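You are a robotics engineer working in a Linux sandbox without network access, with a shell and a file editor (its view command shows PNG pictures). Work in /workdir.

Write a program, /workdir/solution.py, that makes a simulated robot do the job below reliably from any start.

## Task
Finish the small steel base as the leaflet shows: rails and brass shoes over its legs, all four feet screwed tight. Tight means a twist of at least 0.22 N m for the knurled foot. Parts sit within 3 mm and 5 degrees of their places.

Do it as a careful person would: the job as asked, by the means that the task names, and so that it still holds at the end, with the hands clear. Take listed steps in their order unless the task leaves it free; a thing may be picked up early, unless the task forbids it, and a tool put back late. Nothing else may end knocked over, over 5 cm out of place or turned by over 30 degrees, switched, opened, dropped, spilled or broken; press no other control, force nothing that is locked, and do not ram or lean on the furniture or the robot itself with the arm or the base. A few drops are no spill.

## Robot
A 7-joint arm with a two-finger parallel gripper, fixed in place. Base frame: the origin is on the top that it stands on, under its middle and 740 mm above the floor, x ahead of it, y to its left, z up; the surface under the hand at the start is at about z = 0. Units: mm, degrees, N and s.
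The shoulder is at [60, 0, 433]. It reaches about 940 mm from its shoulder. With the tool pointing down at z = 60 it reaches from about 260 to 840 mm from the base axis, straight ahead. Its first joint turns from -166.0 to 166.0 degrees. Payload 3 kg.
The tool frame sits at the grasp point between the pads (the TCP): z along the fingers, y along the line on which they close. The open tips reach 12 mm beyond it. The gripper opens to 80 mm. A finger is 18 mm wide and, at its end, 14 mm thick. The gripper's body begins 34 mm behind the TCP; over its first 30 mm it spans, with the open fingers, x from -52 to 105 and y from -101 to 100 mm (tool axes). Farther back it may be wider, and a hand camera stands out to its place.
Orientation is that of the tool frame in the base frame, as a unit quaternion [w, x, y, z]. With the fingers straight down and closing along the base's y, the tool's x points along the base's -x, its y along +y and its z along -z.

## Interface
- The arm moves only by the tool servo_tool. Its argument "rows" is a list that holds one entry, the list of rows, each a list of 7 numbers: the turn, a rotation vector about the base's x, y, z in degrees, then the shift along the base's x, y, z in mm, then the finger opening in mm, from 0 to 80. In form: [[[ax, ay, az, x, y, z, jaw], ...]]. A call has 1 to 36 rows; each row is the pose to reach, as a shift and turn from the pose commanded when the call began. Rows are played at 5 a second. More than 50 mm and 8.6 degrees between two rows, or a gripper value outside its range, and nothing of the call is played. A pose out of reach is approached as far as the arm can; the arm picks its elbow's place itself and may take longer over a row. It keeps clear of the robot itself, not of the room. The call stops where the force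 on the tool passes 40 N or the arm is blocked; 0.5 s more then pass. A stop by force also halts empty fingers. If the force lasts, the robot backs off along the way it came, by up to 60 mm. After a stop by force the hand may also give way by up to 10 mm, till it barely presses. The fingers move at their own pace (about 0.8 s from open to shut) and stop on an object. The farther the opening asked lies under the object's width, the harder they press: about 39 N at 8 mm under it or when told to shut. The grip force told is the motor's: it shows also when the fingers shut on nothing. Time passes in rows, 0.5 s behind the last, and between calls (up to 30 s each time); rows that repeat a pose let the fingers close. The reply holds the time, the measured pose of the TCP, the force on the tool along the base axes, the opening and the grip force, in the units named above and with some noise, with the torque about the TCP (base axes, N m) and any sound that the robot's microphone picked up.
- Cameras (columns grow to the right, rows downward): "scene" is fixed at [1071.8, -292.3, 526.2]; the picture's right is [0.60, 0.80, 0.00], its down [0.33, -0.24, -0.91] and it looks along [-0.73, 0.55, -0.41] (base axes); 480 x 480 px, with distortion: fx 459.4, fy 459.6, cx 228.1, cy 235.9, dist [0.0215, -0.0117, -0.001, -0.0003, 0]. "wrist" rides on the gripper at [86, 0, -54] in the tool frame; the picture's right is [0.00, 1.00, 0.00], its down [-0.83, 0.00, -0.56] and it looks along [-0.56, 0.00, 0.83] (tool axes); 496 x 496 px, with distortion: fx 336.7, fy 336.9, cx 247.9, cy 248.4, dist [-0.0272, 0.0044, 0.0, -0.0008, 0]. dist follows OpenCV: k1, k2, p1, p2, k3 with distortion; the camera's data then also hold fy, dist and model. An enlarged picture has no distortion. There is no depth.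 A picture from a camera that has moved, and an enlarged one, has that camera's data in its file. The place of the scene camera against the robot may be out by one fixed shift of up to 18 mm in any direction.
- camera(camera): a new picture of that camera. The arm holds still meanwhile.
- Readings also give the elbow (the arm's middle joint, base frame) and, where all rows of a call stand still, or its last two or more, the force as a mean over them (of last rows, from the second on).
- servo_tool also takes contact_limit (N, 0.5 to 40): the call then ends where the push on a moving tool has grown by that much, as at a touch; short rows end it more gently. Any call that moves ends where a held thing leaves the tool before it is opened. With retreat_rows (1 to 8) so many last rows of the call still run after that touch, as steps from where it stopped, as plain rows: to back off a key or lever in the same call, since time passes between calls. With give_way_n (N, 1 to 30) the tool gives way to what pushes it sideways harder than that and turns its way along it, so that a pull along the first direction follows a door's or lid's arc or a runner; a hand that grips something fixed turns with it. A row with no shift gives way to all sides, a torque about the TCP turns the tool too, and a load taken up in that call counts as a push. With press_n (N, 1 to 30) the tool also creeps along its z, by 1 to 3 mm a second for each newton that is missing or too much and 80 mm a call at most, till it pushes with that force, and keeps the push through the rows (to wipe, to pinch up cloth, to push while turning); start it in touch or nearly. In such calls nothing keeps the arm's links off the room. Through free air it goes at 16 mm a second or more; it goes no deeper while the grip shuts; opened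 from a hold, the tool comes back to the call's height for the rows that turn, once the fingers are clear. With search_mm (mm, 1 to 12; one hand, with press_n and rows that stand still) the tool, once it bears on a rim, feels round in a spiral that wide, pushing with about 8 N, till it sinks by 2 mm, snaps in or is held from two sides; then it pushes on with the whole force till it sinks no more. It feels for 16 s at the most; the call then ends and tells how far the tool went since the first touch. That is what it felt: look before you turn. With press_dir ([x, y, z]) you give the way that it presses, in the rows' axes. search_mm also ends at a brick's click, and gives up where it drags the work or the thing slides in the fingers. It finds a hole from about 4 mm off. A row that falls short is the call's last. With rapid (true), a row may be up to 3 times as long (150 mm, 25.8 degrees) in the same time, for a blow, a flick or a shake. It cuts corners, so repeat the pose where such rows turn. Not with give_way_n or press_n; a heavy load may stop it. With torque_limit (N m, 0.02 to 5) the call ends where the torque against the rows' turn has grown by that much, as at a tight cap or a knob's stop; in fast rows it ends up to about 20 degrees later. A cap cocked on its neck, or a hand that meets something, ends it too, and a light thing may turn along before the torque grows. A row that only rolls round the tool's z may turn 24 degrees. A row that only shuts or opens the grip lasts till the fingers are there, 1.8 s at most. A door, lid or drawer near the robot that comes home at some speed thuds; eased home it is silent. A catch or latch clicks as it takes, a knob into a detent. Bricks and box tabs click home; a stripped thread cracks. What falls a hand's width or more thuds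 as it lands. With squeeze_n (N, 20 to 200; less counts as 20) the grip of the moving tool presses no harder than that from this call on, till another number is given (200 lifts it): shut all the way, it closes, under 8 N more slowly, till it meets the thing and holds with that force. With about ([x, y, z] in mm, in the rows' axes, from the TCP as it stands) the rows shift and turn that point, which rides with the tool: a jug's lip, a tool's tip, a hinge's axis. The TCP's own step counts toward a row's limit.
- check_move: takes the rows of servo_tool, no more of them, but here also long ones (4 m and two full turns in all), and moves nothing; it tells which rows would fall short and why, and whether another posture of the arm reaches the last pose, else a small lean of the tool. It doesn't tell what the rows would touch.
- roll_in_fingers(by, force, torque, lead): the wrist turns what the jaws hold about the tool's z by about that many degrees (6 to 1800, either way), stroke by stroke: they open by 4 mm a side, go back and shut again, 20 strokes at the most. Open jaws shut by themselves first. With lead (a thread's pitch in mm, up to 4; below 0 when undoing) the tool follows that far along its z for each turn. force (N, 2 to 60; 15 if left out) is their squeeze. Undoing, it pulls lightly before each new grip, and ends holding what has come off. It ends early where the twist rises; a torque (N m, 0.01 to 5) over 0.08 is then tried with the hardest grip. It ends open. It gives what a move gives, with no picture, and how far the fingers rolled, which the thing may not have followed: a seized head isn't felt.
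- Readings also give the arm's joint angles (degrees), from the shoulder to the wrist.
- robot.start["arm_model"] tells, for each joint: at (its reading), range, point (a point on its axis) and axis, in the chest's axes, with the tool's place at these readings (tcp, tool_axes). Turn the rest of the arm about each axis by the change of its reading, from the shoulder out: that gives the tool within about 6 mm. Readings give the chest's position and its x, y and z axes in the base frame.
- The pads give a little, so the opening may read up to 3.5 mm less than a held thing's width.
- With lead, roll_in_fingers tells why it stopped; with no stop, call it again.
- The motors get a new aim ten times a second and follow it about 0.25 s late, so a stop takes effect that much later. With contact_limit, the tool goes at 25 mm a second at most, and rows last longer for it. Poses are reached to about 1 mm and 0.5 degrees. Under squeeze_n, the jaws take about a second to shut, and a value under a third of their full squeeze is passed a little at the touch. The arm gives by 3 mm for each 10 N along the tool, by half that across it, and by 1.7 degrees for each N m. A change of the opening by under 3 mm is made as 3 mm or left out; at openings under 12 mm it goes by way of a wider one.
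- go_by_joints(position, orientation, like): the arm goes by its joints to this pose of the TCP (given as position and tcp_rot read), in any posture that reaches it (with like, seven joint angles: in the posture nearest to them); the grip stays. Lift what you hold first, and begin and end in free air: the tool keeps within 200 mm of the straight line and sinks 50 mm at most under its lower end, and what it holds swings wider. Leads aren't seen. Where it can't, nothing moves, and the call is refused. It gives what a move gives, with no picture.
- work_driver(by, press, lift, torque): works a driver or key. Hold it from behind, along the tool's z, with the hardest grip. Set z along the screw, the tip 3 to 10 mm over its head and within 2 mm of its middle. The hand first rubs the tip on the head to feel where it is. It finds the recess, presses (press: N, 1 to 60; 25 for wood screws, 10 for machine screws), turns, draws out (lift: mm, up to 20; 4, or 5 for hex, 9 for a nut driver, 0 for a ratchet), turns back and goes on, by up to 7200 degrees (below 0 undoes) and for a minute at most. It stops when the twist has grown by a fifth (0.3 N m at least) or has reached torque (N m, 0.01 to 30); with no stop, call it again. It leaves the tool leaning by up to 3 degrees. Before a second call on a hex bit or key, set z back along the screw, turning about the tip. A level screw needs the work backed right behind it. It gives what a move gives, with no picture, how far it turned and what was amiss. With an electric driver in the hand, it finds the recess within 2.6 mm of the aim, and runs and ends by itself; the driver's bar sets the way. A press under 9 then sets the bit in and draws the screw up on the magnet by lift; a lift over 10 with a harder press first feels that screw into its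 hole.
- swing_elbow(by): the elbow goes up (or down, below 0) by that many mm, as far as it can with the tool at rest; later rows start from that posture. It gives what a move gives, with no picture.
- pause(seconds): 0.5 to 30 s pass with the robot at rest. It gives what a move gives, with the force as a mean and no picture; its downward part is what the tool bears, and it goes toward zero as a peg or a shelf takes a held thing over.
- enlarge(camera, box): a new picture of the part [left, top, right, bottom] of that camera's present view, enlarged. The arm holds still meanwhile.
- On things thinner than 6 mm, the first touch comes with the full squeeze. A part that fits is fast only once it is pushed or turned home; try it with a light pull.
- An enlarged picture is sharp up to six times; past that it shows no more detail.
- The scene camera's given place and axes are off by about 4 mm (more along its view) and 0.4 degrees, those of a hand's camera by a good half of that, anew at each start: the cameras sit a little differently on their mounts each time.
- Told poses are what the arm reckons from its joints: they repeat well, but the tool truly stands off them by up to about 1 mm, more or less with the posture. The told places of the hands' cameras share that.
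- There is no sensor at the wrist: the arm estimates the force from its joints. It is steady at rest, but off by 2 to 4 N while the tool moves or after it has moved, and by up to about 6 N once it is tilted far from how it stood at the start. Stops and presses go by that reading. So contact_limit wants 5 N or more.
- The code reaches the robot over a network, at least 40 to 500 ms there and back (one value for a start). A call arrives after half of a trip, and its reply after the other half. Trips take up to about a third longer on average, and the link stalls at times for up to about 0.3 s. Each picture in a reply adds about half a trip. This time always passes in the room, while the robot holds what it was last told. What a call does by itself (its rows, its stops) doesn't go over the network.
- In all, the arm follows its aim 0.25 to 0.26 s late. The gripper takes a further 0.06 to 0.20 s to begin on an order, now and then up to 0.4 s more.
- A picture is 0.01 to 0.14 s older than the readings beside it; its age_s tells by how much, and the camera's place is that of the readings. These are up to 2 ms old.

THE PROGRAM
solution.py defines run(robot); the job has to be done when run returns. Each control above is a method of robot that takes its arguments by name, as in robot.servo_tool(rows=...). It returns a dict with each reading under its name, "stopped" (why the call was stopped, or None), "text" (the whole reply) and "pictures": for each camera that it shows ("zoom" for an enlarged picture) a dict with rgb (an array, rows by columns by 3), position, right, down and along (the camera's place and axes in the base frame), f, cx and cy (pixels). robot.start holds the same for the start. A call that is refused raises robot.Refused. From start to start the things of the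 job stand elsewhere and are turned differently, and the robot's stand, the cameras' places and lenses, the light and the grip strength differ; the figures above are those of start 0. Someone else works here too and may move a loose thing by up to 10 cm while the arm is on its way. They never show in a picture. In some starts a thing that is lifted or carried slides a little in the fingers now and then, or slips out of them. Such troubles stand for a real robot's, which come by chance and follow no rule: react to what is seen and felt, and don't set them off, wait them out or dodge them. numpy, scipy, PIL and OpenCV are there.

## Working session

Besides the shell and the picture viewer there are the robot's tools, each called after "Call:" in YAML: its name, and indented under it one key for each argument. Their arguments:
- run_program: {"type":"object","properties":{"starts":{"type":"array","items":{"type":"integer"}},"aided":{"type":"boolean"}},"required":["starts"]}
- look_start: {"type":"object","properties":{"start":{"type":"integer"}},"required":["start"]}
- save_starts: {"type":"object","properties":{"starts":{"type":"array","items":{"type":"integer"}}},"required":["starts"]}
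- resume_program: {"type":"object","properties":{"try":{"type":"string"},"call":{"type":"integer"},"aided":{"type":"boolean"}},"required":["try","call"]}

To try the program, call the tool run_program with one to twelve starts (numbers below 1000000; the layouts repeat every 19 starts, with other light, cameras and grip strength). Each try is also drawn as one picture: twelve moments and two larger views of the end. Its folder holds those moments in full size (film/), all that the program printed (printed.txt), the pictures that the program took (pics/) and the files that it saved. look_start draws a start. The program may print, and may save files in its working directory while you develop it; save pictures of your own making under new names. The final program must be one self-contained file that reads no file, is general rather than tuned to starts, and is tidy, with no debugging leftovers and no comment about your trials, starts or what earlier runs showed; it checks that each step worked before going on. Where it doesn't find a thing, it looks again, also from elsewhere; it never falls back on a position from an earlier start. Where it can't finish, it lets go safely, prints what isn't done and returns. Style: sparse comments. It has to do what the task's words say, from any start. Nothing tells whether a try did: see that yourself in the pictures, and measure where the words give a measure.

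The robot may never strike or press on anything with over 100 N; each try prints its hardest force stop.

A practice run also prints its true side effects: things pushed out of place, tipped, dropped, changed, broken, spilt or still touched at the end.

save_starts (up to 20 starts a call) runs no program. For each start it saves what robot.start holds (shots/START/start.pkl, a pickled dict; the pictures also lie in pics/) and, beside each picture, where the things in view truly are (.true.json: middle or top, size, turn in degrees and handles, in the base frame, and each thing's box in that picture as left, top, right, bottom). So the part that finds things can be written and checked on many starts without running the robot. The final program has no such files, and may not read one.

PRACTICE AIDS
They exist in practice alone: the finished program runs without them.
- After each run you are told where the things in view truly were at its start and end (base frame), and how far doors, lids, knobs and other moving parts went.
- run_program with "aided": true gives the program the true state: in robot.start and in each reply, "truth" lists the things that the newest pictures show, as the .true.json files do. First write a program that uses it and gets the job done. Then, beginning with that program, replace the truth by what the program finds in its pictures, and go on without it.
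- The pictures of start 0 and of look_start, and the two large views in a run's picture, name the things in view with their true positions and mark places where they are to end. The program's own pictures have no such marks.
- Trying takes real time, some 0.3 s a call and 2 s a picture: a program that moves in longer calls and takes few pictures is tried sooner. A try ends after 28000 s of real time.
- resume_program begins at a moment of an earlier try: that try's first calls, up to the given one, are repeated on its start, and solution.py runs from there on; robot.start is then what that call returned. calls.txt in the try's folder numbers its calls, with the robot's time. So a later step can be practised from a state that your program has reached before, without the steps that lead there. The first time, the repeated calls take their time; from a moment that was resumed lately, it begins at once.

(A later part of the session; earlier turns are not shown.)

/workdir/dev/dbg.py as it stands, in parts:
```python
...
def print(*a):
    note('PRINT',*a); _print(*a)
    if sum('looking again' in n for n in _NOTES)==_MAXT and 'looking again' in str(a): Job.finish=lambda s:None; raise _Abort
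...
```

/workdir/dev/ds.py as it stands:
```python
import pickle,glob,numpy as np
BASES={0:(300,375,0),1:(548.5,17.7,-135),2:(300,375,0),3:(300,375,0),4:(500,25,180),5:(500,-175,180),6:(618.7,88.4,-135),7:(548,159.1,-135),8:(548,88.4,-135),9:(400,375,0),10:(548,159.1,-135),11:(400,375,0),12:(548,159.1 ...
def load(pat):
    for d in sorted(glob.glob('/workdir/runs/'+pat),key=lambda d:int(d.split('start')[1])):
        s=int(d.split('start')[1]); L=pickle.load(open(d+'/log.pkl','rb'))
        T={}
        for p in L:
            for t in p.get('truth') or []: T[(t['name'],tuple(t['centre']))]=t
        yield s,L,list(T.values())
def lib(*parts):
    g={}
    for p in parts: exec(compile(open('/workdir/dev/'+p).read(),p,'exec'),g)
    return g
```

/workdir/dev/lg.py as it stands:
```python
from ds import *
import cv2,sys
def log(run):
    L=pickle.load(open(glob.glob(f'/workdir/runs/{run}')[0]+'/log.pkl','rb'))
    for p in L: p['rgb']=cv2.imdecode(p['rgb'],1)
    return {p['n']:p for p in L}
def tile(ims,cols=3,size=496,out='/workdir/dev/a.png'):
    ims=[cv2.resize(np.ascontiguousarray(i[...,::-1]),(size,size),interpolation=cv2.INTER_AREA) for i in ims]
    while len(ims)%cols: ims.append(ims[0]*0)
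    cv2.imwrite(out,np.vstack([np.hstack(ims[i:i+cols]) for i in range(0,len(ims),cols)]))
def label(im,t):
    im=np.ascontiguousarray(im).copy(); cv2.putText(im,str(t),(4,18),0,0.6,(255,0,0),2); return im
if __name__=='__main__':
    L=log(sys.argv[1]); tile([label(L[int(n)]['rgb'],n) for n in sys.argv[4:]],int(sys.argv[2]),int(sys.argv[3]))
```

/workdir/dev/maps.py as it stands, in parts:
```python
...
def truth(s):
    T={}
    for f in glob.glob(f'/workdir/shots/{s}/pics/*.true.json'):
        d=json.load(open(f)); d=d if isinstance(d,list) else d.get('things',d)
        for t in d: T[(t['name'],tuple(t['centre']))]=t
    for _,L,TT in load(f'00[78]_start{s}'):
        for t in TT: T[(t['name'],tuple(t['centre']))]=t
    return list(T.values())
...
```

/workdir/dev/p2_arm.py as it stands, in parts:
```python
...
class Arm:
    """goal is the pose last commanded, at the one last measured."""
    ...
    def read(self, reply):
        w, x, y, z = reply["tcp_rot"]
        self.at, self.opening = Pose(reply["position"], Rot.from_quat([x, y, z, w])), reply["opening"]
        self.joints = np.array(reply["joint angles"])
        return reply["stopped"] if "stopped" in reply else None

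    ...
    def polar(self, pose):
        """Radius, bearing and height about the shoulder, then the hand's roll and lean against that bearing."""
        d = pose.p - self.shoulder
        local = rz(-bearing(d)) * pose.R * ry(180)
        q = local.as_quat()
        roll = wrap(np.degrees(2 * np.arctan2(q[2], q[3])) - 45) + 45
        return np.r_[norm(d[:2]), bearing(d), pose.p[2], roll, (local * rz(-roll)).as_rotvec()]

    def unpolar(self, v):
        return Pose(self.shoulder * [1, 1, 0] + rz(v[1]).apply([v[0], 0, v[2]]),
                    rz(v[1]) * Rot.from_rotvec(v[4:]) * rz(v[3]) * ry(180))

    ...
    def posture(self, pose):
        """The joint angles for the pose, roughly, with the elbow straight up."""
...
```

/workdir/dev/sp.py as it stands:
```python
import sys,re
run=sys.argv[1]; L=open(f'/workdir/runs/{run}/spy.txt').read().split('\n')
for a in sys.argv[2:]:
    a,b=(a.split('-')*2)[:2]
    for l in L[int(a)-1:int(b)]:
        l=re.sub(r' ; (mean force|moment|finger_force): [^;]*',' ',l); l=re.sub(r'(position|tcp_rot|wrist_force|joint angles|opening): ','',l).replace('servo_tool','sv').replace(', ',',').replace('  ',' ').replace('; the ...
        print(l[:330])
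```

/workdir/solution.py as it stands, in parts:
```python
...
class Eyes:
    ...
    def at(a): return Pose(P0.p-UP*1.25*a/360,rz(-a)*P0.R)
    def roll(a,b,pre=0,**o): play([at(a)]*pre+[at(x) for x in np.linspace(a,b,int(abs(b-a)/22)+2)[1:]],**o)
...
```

View /workdir/dev/a.png

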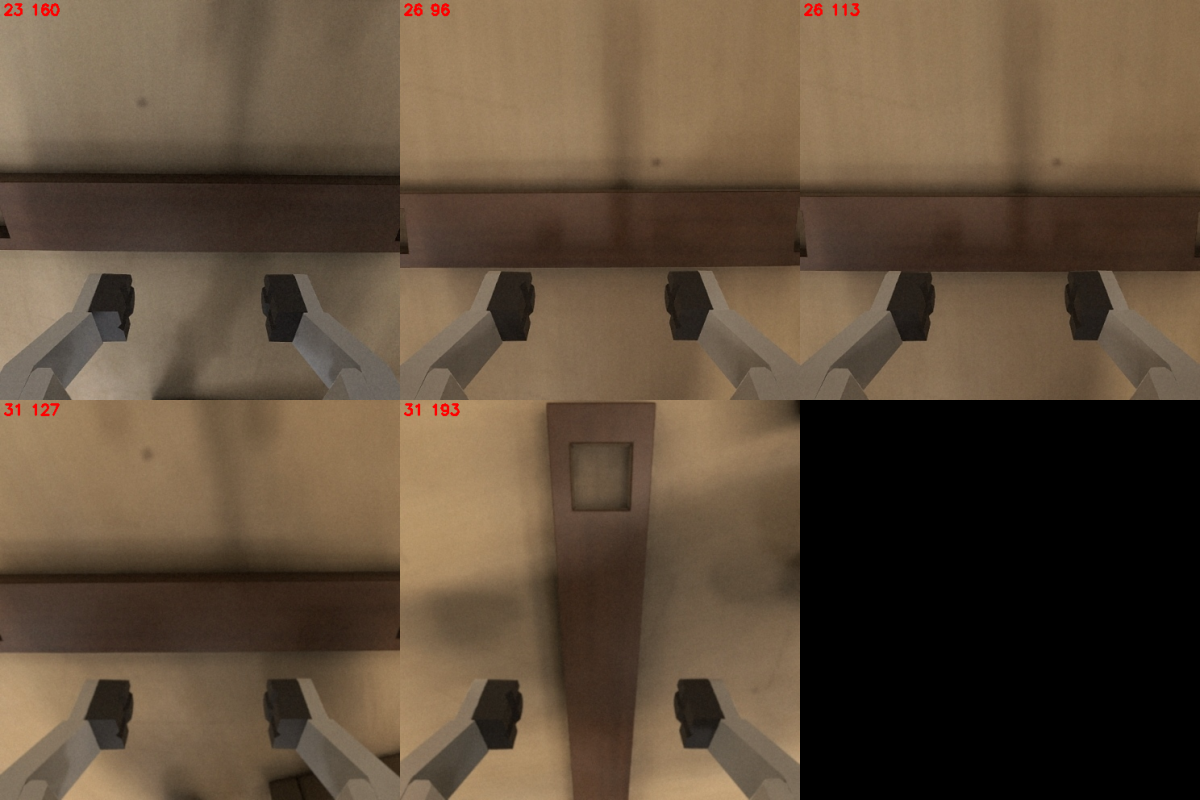

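```bash
cd /workdir/dev
python3 sp.py 017_start34 66-76; grep -A12 -m1 PICK ../runs/017_start34/notes.txt | cut -c1-170;  python3 sp.py 017_start21 113-114 124-128; python3 -c "
import pickle
print(pickle.load(open('/workdir/shots/0/start.pkl','rb'))['arm_model']['range'])"; python3 maps.py 2 9 11 15
```

```text
66 enlarge {'camera': 'wrist','box': [246,172,330,256]} rows= | 5.88 times; it has an f,cx and cy of its own
67 sv {} rows=1 | t: 134.8 ; [368.1,222.2,687.4] ; [-0.09,0.909,0.296,0.278] ; [1.9,2.1,-0.2] ; moment: [-0.13,0.14,-0.15] ; 58.1 ; [42.6,-49.6,-4.1,135.4,-5.6,60.2,-175.7]
68 sv {} rows=20 | t: 140.2 ; [-1.5,324.3,305.2] ; [0.032,0.932,-0.353,0.081] ; [3.7,1.8,1.4] ; 58.1 ; [69.1,-26.8,36.9,160.7,12.8,50.4,-45.7]
69 go_by_joints {'position': [-1.577102440856919,324.1850320950984,305.0],'like': [104.27537972463777,-22.0759938143568,0.0,160.96904600963757,0.0,49.411452729122665,-37.629423960802114],'orientation': [-0.03094863783139357,-0.9312726080367755,0.3537445491120484,-0.0814757958554389]} rows= | t: 142.0 ; [-1.4,323.7,305.2] ; [0.03
70 sv {} rows=1 | t: 142.9 ; [-1.4,323.8,305.4] ; [0.03,0.931,-0.354,0.081] ; [1.1,-1.1,2.1] ; moment: [0.09,0.32,0.02] ; 58.1 ; [98.7,-22.4,4.7,161.1,-5.3,49.4,-31.8]
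71 check_move {} rows=20 | every row is in reach
72 sv {} rows=12 | t: 146.2 ; [-1.3,322.5,77.7] ; [0.03,0.931,-0.354,0.081] ; [0.3,1.0,1.0] ; moment: [-0.2,0.13,0.04] ; 58.1 ; [103.0,25.7,-6.0,156.0,-34.1,7.1,-6.9]
73 camera {'camera': 'wrist'} rows= | taken
74 sv {'contact_limit': 7} rows=28 | t: 153.0 ; [3.0,317.1,14.9] ; [0.03,0.931,-0.354,0.081] ; [1.1,0.1,0.0] ; 58.1 ; [109.7,40.1,-12.3,150.6,-35.7,-2.8,-3.2]
75 sv {} rows=4 | t: 154.8 ; [2.9,316.8,14.0] ; [0.031,0.931,-0.354,0.081] ; [1.7,1.4,0.9] ; moment: [-0.14,0.19,-0.11] ; 43.7 ; [109.6,40.3,-12.2,150.4,-35.7,-2.8,-3.2]
76 sv {} rows=23 | t: 160.2 ; [-31.3,347.9,202.8] ; [-0.075,0.912,-0.348,-0.204] ; [0.1,1.0,-0.6] ; moment: [-0.14,0.05,-0.23] ; 43.7 ; [65.9,10.6,13.8,165.0,-66.9,-20.8,8.6]
66 t=92 c=44 PICK long walnut rail [ 33. 292.   7.] 0 grip [39.  0.  1.] tilt 10 jaw 58 lifts 3
69 t=142 c=44 unwind None [ 69. -27.  37. 161.  13.  50. -46.] [98.7, -22.4, 4.7, 161.1, -5.3, 49.4, -31.7]
73 t=146 c=44 locate long walnut rail 0.89 [-0.3 -0.8 -1.1]
75 t=155 c=44 shut 43.7
77 t=160 c=45 grip 0.73 0.74 10 [1.2  0.58 0.31] 0.3
77 t=160 c=45 SET DOWN 0 [432. -46.  16.]
78 t=163 c=45 unwind refused [  67.   -3.   17.  147. -132.  -29.   85.]
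79 t=168 c=45 unwind refused [ 125.    2.  -63.  138. -153.  -33.  119.]
79 t=168 c=45 PRINT the arm was stopped: it fell short; looking again
81 t=170 c=45 SET DOWN 0 [ 80. 408.  16.]
82 t=171 c=45 unwind refused [ 125.    2.  -62.  138. -153.  -33.  119.]
83 t=172 c=45 unwind refused [ 126.    2.  -63.  138. -153.  -32.  120.]
83 t=172 c=45 PRINT the arm was stopped: it fell short; looking again
113 sv {} rows=17 | t: 222.8 ; [81.6,382.9,304.3] ; [-0.062,0.685,0.724,0.06] ; [0.5,0.5,2.6] ; 58.0 ; [82.3,-19.7,5.2,164.1,6.2,25.8,-191.2]
114 check_move {} rows=20 | would fall short: row 14,15,16,17,18,19,20 (row 14: joint 6 at its end (1 is at the shoulder); short by 22.0 mm and 6.0 degrees; another posture of the arm reaches the last pose)
124 sv {'contact_limit': 7} rows=29 | t: 273.2 ; [-105.6,293.5,15.3] ; [-0.194,-0.645,0.719,-0.173] ; [-1.3,-1.1,0.6] ; 58.0 ; [99.9,41.1,12.0,139.8,12.0,27.2,15.1]
125 sv {} rows=4 | t: 275.1 ; [-105.5,293.5,15.2] ; [-0.193,-0.645,0.719,-0.172] ; [-1.1,-0.6,-0.1] ; moment: [-0.09,0.09,0.14] ; 43.5 ; [99.9,41.1,12.0,139.8,12.0,27.1,15.1]
126 sv {} rows=19 | t: 279.5 ; [-215.1,305.0,95.4] ; [-0.194,-0.645,0.719,-0.173] ; [0.1,-1.7,-0.6] ; moment: [0.08,0.06,-0.18] ; 43.5 ; [106.6,31.8,17.9,134.9,15.4,39.1,26.1]
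127 camera {'camera': 'wrist'} rows= | taken
128 sv {} rows=10 | t: 283.5 ; [-214.6,304.8,305.2] ; [-0.194,-0.644,0.72,-0.173] ; [-1.6,-2.1,-2.8] ; 43.5 ; [36.0,15.6,89.0,137.3,5.6,64.7,40.9]
[[-164.0, 164.0], [-99.0, 99.0], [-164.0, 164.0], [6.0, 174.0], [-164.0, 164.0], [-33.0, 179.0], [-209.0, 119.0]]
```

View /workdir/dev/a.png

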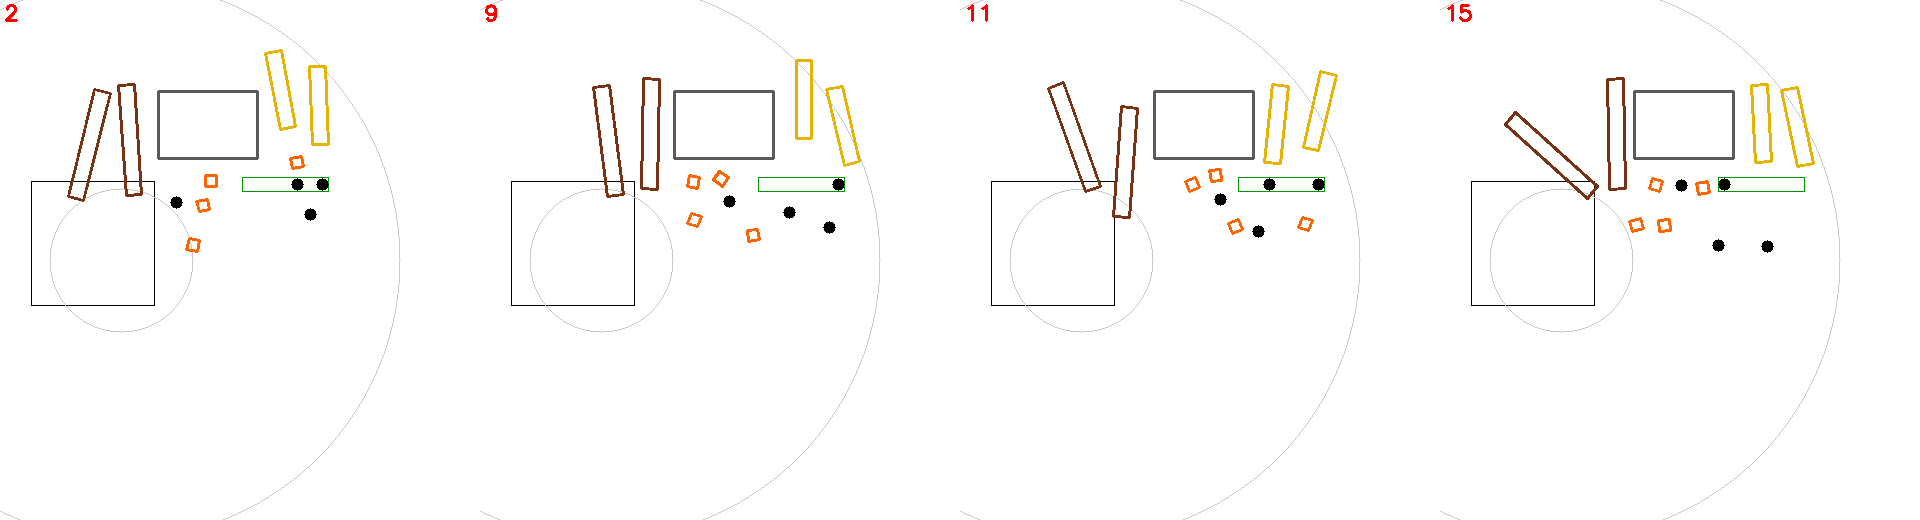

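```bash
cd /workdir/dev; python3 sp.py 017_start34 78-79; cat > x3.py <<'E'
def run(robot):
    np.set_printoptions(suppress=True,linewidth=250,precision=0)
    arm=Arm.__new__(Arm); arm.robot=robot; arm.read(robot.start); arm.goal=arm.at; arm.jaw=0; arm.shoulder=np.array([60,0,433.])
    def tr(pose,like=True):
        try:
            kw=dict(like=arm.posture(pose).tolist()) if like else {}
            r=robot.go_by_joints(position=pose.p.tolist(),orientation=np.roll(pose.R.as_quat(),1).tolist(),**kw); arm.read(r); arm.goal=arm.at
            print('ok',arm.at.p,arm.joints,r['stopped'],r['t']); return True
        except robot.Refused as e: print('refused',pose.p,arm.posture(pose),str(e)[:300])
    print(arm.joints,arm.polar(arm.at)*[1,1,1,1,57,57,57])
    v=arm.polar(arm.at)
    for r,z,k in ((v[0],v[2],1),(450,420,1),(450,420,0),(520,500,0)):
        if tr(arm.unpolar(np.r_[r,v[1],z,v[3],v[4:]*k])): break
    r=robot.swing_elbow(by=300); arm.read(r); print(arm.joints,r['stopped'],r['text'][-200:])
E
cat p0_head.py p1_vision.py p2_arm.py x3.py > ../solution.py; python3 - <<'E'
from ds import *
import maps
from scipy.spatial.transform import Rotation as R
for s in range(19):
    b=BASES[s]
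    for t in maps.truth(s):
        if 'leaf' in t['name']: print(s,R.from_euler('z',-b[2],degrees=True).apply(np.array(t['centre'])-[b[0],b[1],0]).round(),t['size'],t['tilt'],end=' | '); break
print()
for s in (6,7,17,13,12,14):
    for t in maps.truth(s):
        c=np.array(t['centre'][:2])-[60,0]
        if 'long' in t['name'] and np.hypot(*c)>760:
            u=np.array([np.cos(np.radians(t['yaw'])),np.sin(np.radians(t['yaw']))]); print(s,t['centre'],t['yaw'],[round(np.hypot(*(c+k*u))) for k in (-125,0,125)]); break
E
```

```text
78 sv {} rows=5 | t: 163.0 ; [-32.1,353.6,305.2] ; [-0.077,0.913,-0.346,-0.202] ; [1.2,0.1,-2.2] ; 43.7 ; [67.2,-2.9,16.8,147.1,-132.4,-29.0,84.6]
79 sv {} rows=33 | t: 167.5 ; [154.3,354.5,303.5] ; [-0.07,0.768,-0.625,-0.125] ; [-0.6,0.6,-1.1] ; 43.7 ; [125.0,2.1,-62.6,138.3,-152.8,-32.7,118.8] ; out of reach,approached as far as the arm can: row 12 (row 12: joint 6,7 at its end (1 is at the shoulder); short by 20.0 mm and 4.0 degrees)
7 [-291.  247.  133.] [420.0, 193.0, 265.0] 0 | 8 [-301.  252.  133.] [420.0, 193.0, 265.0] 0 | 11 [-285.  249.  133.] [420.0, 193.0, 265.0] 0 | 13 [-295.  244.  133.] [420.0, 193.0, 265.0] 0 | 15 [-279.  249.  133.] [420.0, 193.0, 265.0] 0 | 
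6 [800.0, 362.0, 7.0] 135.0 [872, 824, 792]
7 [722.0, 499.0, 7.0] 133.0 [851, 829, 825]
17 [819.0, 345.0, 7.0] -42.0 [792, 834, 891]
13 [872.0, -36.0, 7.0] 102.0 [853, 813, 791]
12 [713.0, 448.0, 7.0] 115.0 [781, 792, 822]
14 [708.0, 449.0, 7.0] -48.0 [782, 788, 814]
```

Call:
resume_program:
  try: "017_start34"
  call: 78

```text
start 34: the program ran to its end; ended at 165 s after 5 calls; force stops 0; side effects: sb long1 is still touched; picture: runs/020_start34/film.png
truly, at the start (base frame, mm): long walnut rail middle [212.0, 350.0, 7.0], turned 91.0 degrees; long walnut rail middle [32.0, 290.0, 7.0], turned -42.0 degrees; short maple rail middle [615.0, 379.0, 7.0], turned 93.0 degrees; short maple rail middle [715.0, 369.0, 7.0], turned 102.0 degrees; brass leg shoe middle [453.0, 200.0, 17.0], turned 9.0 degrees; brass leg shoe middle [322.0, 208.0, 17.0], turned 74.0 degrees; brass leg shoe middle [346.0, 96.0, 17.0], turned -173.0 degrees; brass leg shoe middle [268.0, 97.0, 17.0], turned -74.0 degrees; knurled foot middle [513.0, 210.0, 22.0], turned 0.0 degrees; knurled foot middle [392.0, 207.0, 18.0], turned -59.0 degrees; knurled foot middle [632.0, 38.0, 18.0], turned -115.0 degrees; knurled foot middle [496.0, 41.0, 18.0], turned -53.0 degrees; small steel base middle [400.0, 375.0, 70.0], turned 0.0 degrees; leaflet middle [121.0, 624.0, 133.0], turned 1.0 degrees
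truly, at the end (base frame, mm): long walnut rail middle [212.0, 350.0, 7.0], turned 91.0 degrees; long walnut rail middle [-12.0, 334.0, 277.0], turned -42.0 degrees; short maple rail middle [615.0, 379.0, 7.0], turned 93.0 degrees; short maple rail middle [715.0, 369.0, 7.0], turned 102.0 degrees; brass leg shoe middle [453.0, 200.0, 17.0], turned 9.0 degrees; brass leg shoe middle [322.0, 208.0, 17.0], turned 74.0 degrees; brass leg shoe middle [346.0, 96.0, 17.0], turned -173.0 degrees; brass leg shoe middle [268.0, 97.0, 17.0], turned -74.0 degrees; knurled foot middle [513.0, 210.0, 22.0], turned 0.0 degrees; knurled foot middle [392.0, 207.0, 18.0], turned -59.0 degrees; knurled foot middle [632.0, 38.0, 18.0], turned -115.0 degrees; knurled foot middle [496.0, 41.0, 18.0], turned -53.0 degrees; leaflet middle [121.0, 624.0, 133.0], turned 1.0 degrees
[  67.   -3.   17.  147. -132.  -29.   85.] [365. 105. 305.  34.  14. -21.  -0.]
refused [-32. 353. 305.] [ 95. -23.   0. 173.   0.  11. -34.] it found no way there; nothing moved
refused [-54. 435. 420.] [ 97. -24.   0. 153.   0.  32. -34.] it found no way there; nothing moved
refused [-54. 435. 420.] [105. -16.   0. 138.   0.  58. -34.] it found no way there; nothing moved
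refused [-72. 503. 500.] [105.  -7.   0. 117.   0.  71. -34.] it found no way there; nothing moved
[  67.   -3.   17.  147. -132.  -29.   84.] None  -132.3, -29.0, 84.5]
elbow: [61.9, 67.1, 752.9]
out of reach, approached as far as the arm can: row 1
chest position: [0.1, 0.0, 433.0]
chest axes: [[1.0, 0.0, 0.0], [0.0, 1.0, 0.0], [0.0, 0.0, 1.0]]
```

```bash
cd /workdir/dev
grep -h height ../runs/017_start*/notes.txt | awk '{k=$5; s=(k=="brass")?$8:$9; printf "%s:%s ", substr(k,1,2), s}'; echo; grep -B1 "seen in its place" ../runs/017_start*/notes.txt | grep height | cut -c9-; python3 - <<'E'
from lg import *
import re
ims=[]
for r in ('017_start28','017_start29','017_start30','017_start32'):
    L=log(r); N=open(f'/workdir/runs/{r}/notes.txt').read().split('\n')
    for a,b in zip(N,N[1:]):
        if 'seen in its place' in b: n=int(a.split()[0]); ims.append(label(L[n]['rgb'],f'{r[-2:]} {n}'))
ims.append(cv2.imread('/workdir/shots/2/pics/000_scene.png')[...,::-1] if glob.glob('/workdir/shots/2/pics/000_scene.png') else cv2.imread(glob.glob('/workdir/shots/2/pics/*scene.png')[0])[...,::-1])
tile(ims,3,420)
E
```

```text
lo:0.55 lo:0.96 sh:0.97 sh:0.99 br:0.93 br:0.92 br:0.92 br:0.95 lo:0.34 lo:0.34 lo:0.33 lo:0.33 lo:0.99 lo:0.34 lo:0.97 lo:0.98 lo:0.03 lo:0.64 lo:0.16 lo:0.99 lo:0.99 sh:0.99 sh:0.99 br:0.96 br:0.13 br:0.18 br:0.33 br:0.15 br:0.1 br:0.27 br:0.17 br:0.2 br:0.27 br:0.19 br:0.24 br:0.27 br:0.18 lo:0.72 lo:0.04 lo:0.83 sh:0.99 sh:0.63 br:0.93 br:0.94 br:0.88 br:0.98 lo:0.99 lo:0.04 lo:0.95 lo:0.07 lo:0.82 sh:0.95 sh:0.52 sh:0.8 br:0.94 br:0.83 br:0.85 br:0.99 lo:0.99 lo:0.99 sh:0.98 sh:0.72 br:0.95 br:0.93 br:0.91 br:0.89 lo:0.9 lo:0.96 sh:0.98 sh:0.98 br:0.88 br:0.97 br:0.95 br:0.98 
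017_start28/notes.txt-111 t=236 c=36 height long walnut rail 0 0.03 [-0.    0.13 -1.01]
017_start29/notes.txt-291 t=692 c=50 height brass shoe 2 0.13 [-0.16  0.4  -0.92]
017_start30/notes.txt-185 t=486 c=164 height long walnut rail 1 0.04 [ 0.    0.48 -0.83]
017_start32/notes.txt-114 t=210 c=24 height long walnut rail 0 0.04 [-0.01 -0.75 -0.79]
017_start32/notes.txt-263 t=548 c=57 height short maple rail 0 0.52 [ 1.05 -0.01 -0.13]
```

View /workdir/dev/a.png

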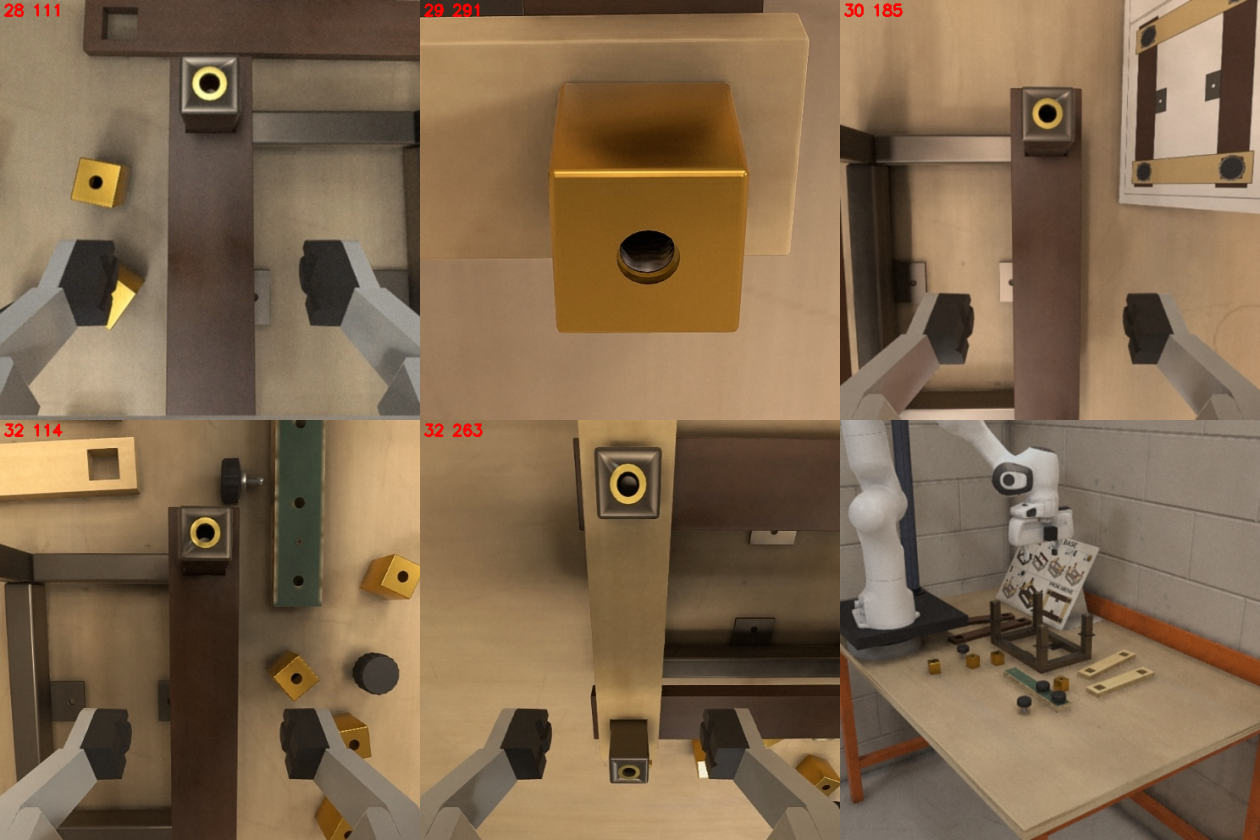

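```bash
cd /workdir; ls; ls dev; wc -l dev/p*.py; cat dev/full.sh
```

```text
__pycache__
dev
pics
runs
shots
solution.py
start0
a.png
b.png
dbg.py
ds.py
e1.py
e2.py
e3.py
e4.py
e5.py
e_lib.py
ed.py
full.sh
lg.py
m_scene0.png
m_scene12.png
m_wrist0.png
m_wrist12.png
maps.py
mk.sh
mont.py
off.py
old_p1.py
old_p2.py
old_p3.py
p0_head.py
p1_vision.py
p2_arm.py
p3_room.py
p4_plan.py
p5_job.py
sheet.py
sm.sh
sp.py
t.py
v0.py
v1.py
v2.py
v3.py
v4.py
v5.py
v6.py
v7.py
v8.py
why.py
x0.py
x1.py
x2.py
x3.py
  118 dev/p0_head.py
  366 dev/p1_vision.py
  265 dev/p2_arm.py
  168 dev/p3_room.py
  230 dev/p4_plan.py
  473 dev/p5_job.py
 1620 total
#!/bin/bash
cd /workdir/dev; ./mk.sh p0_head.py p1_vision.py p2_arm.py p3_room.py p4_plan.py p5_job.py "$@"
```

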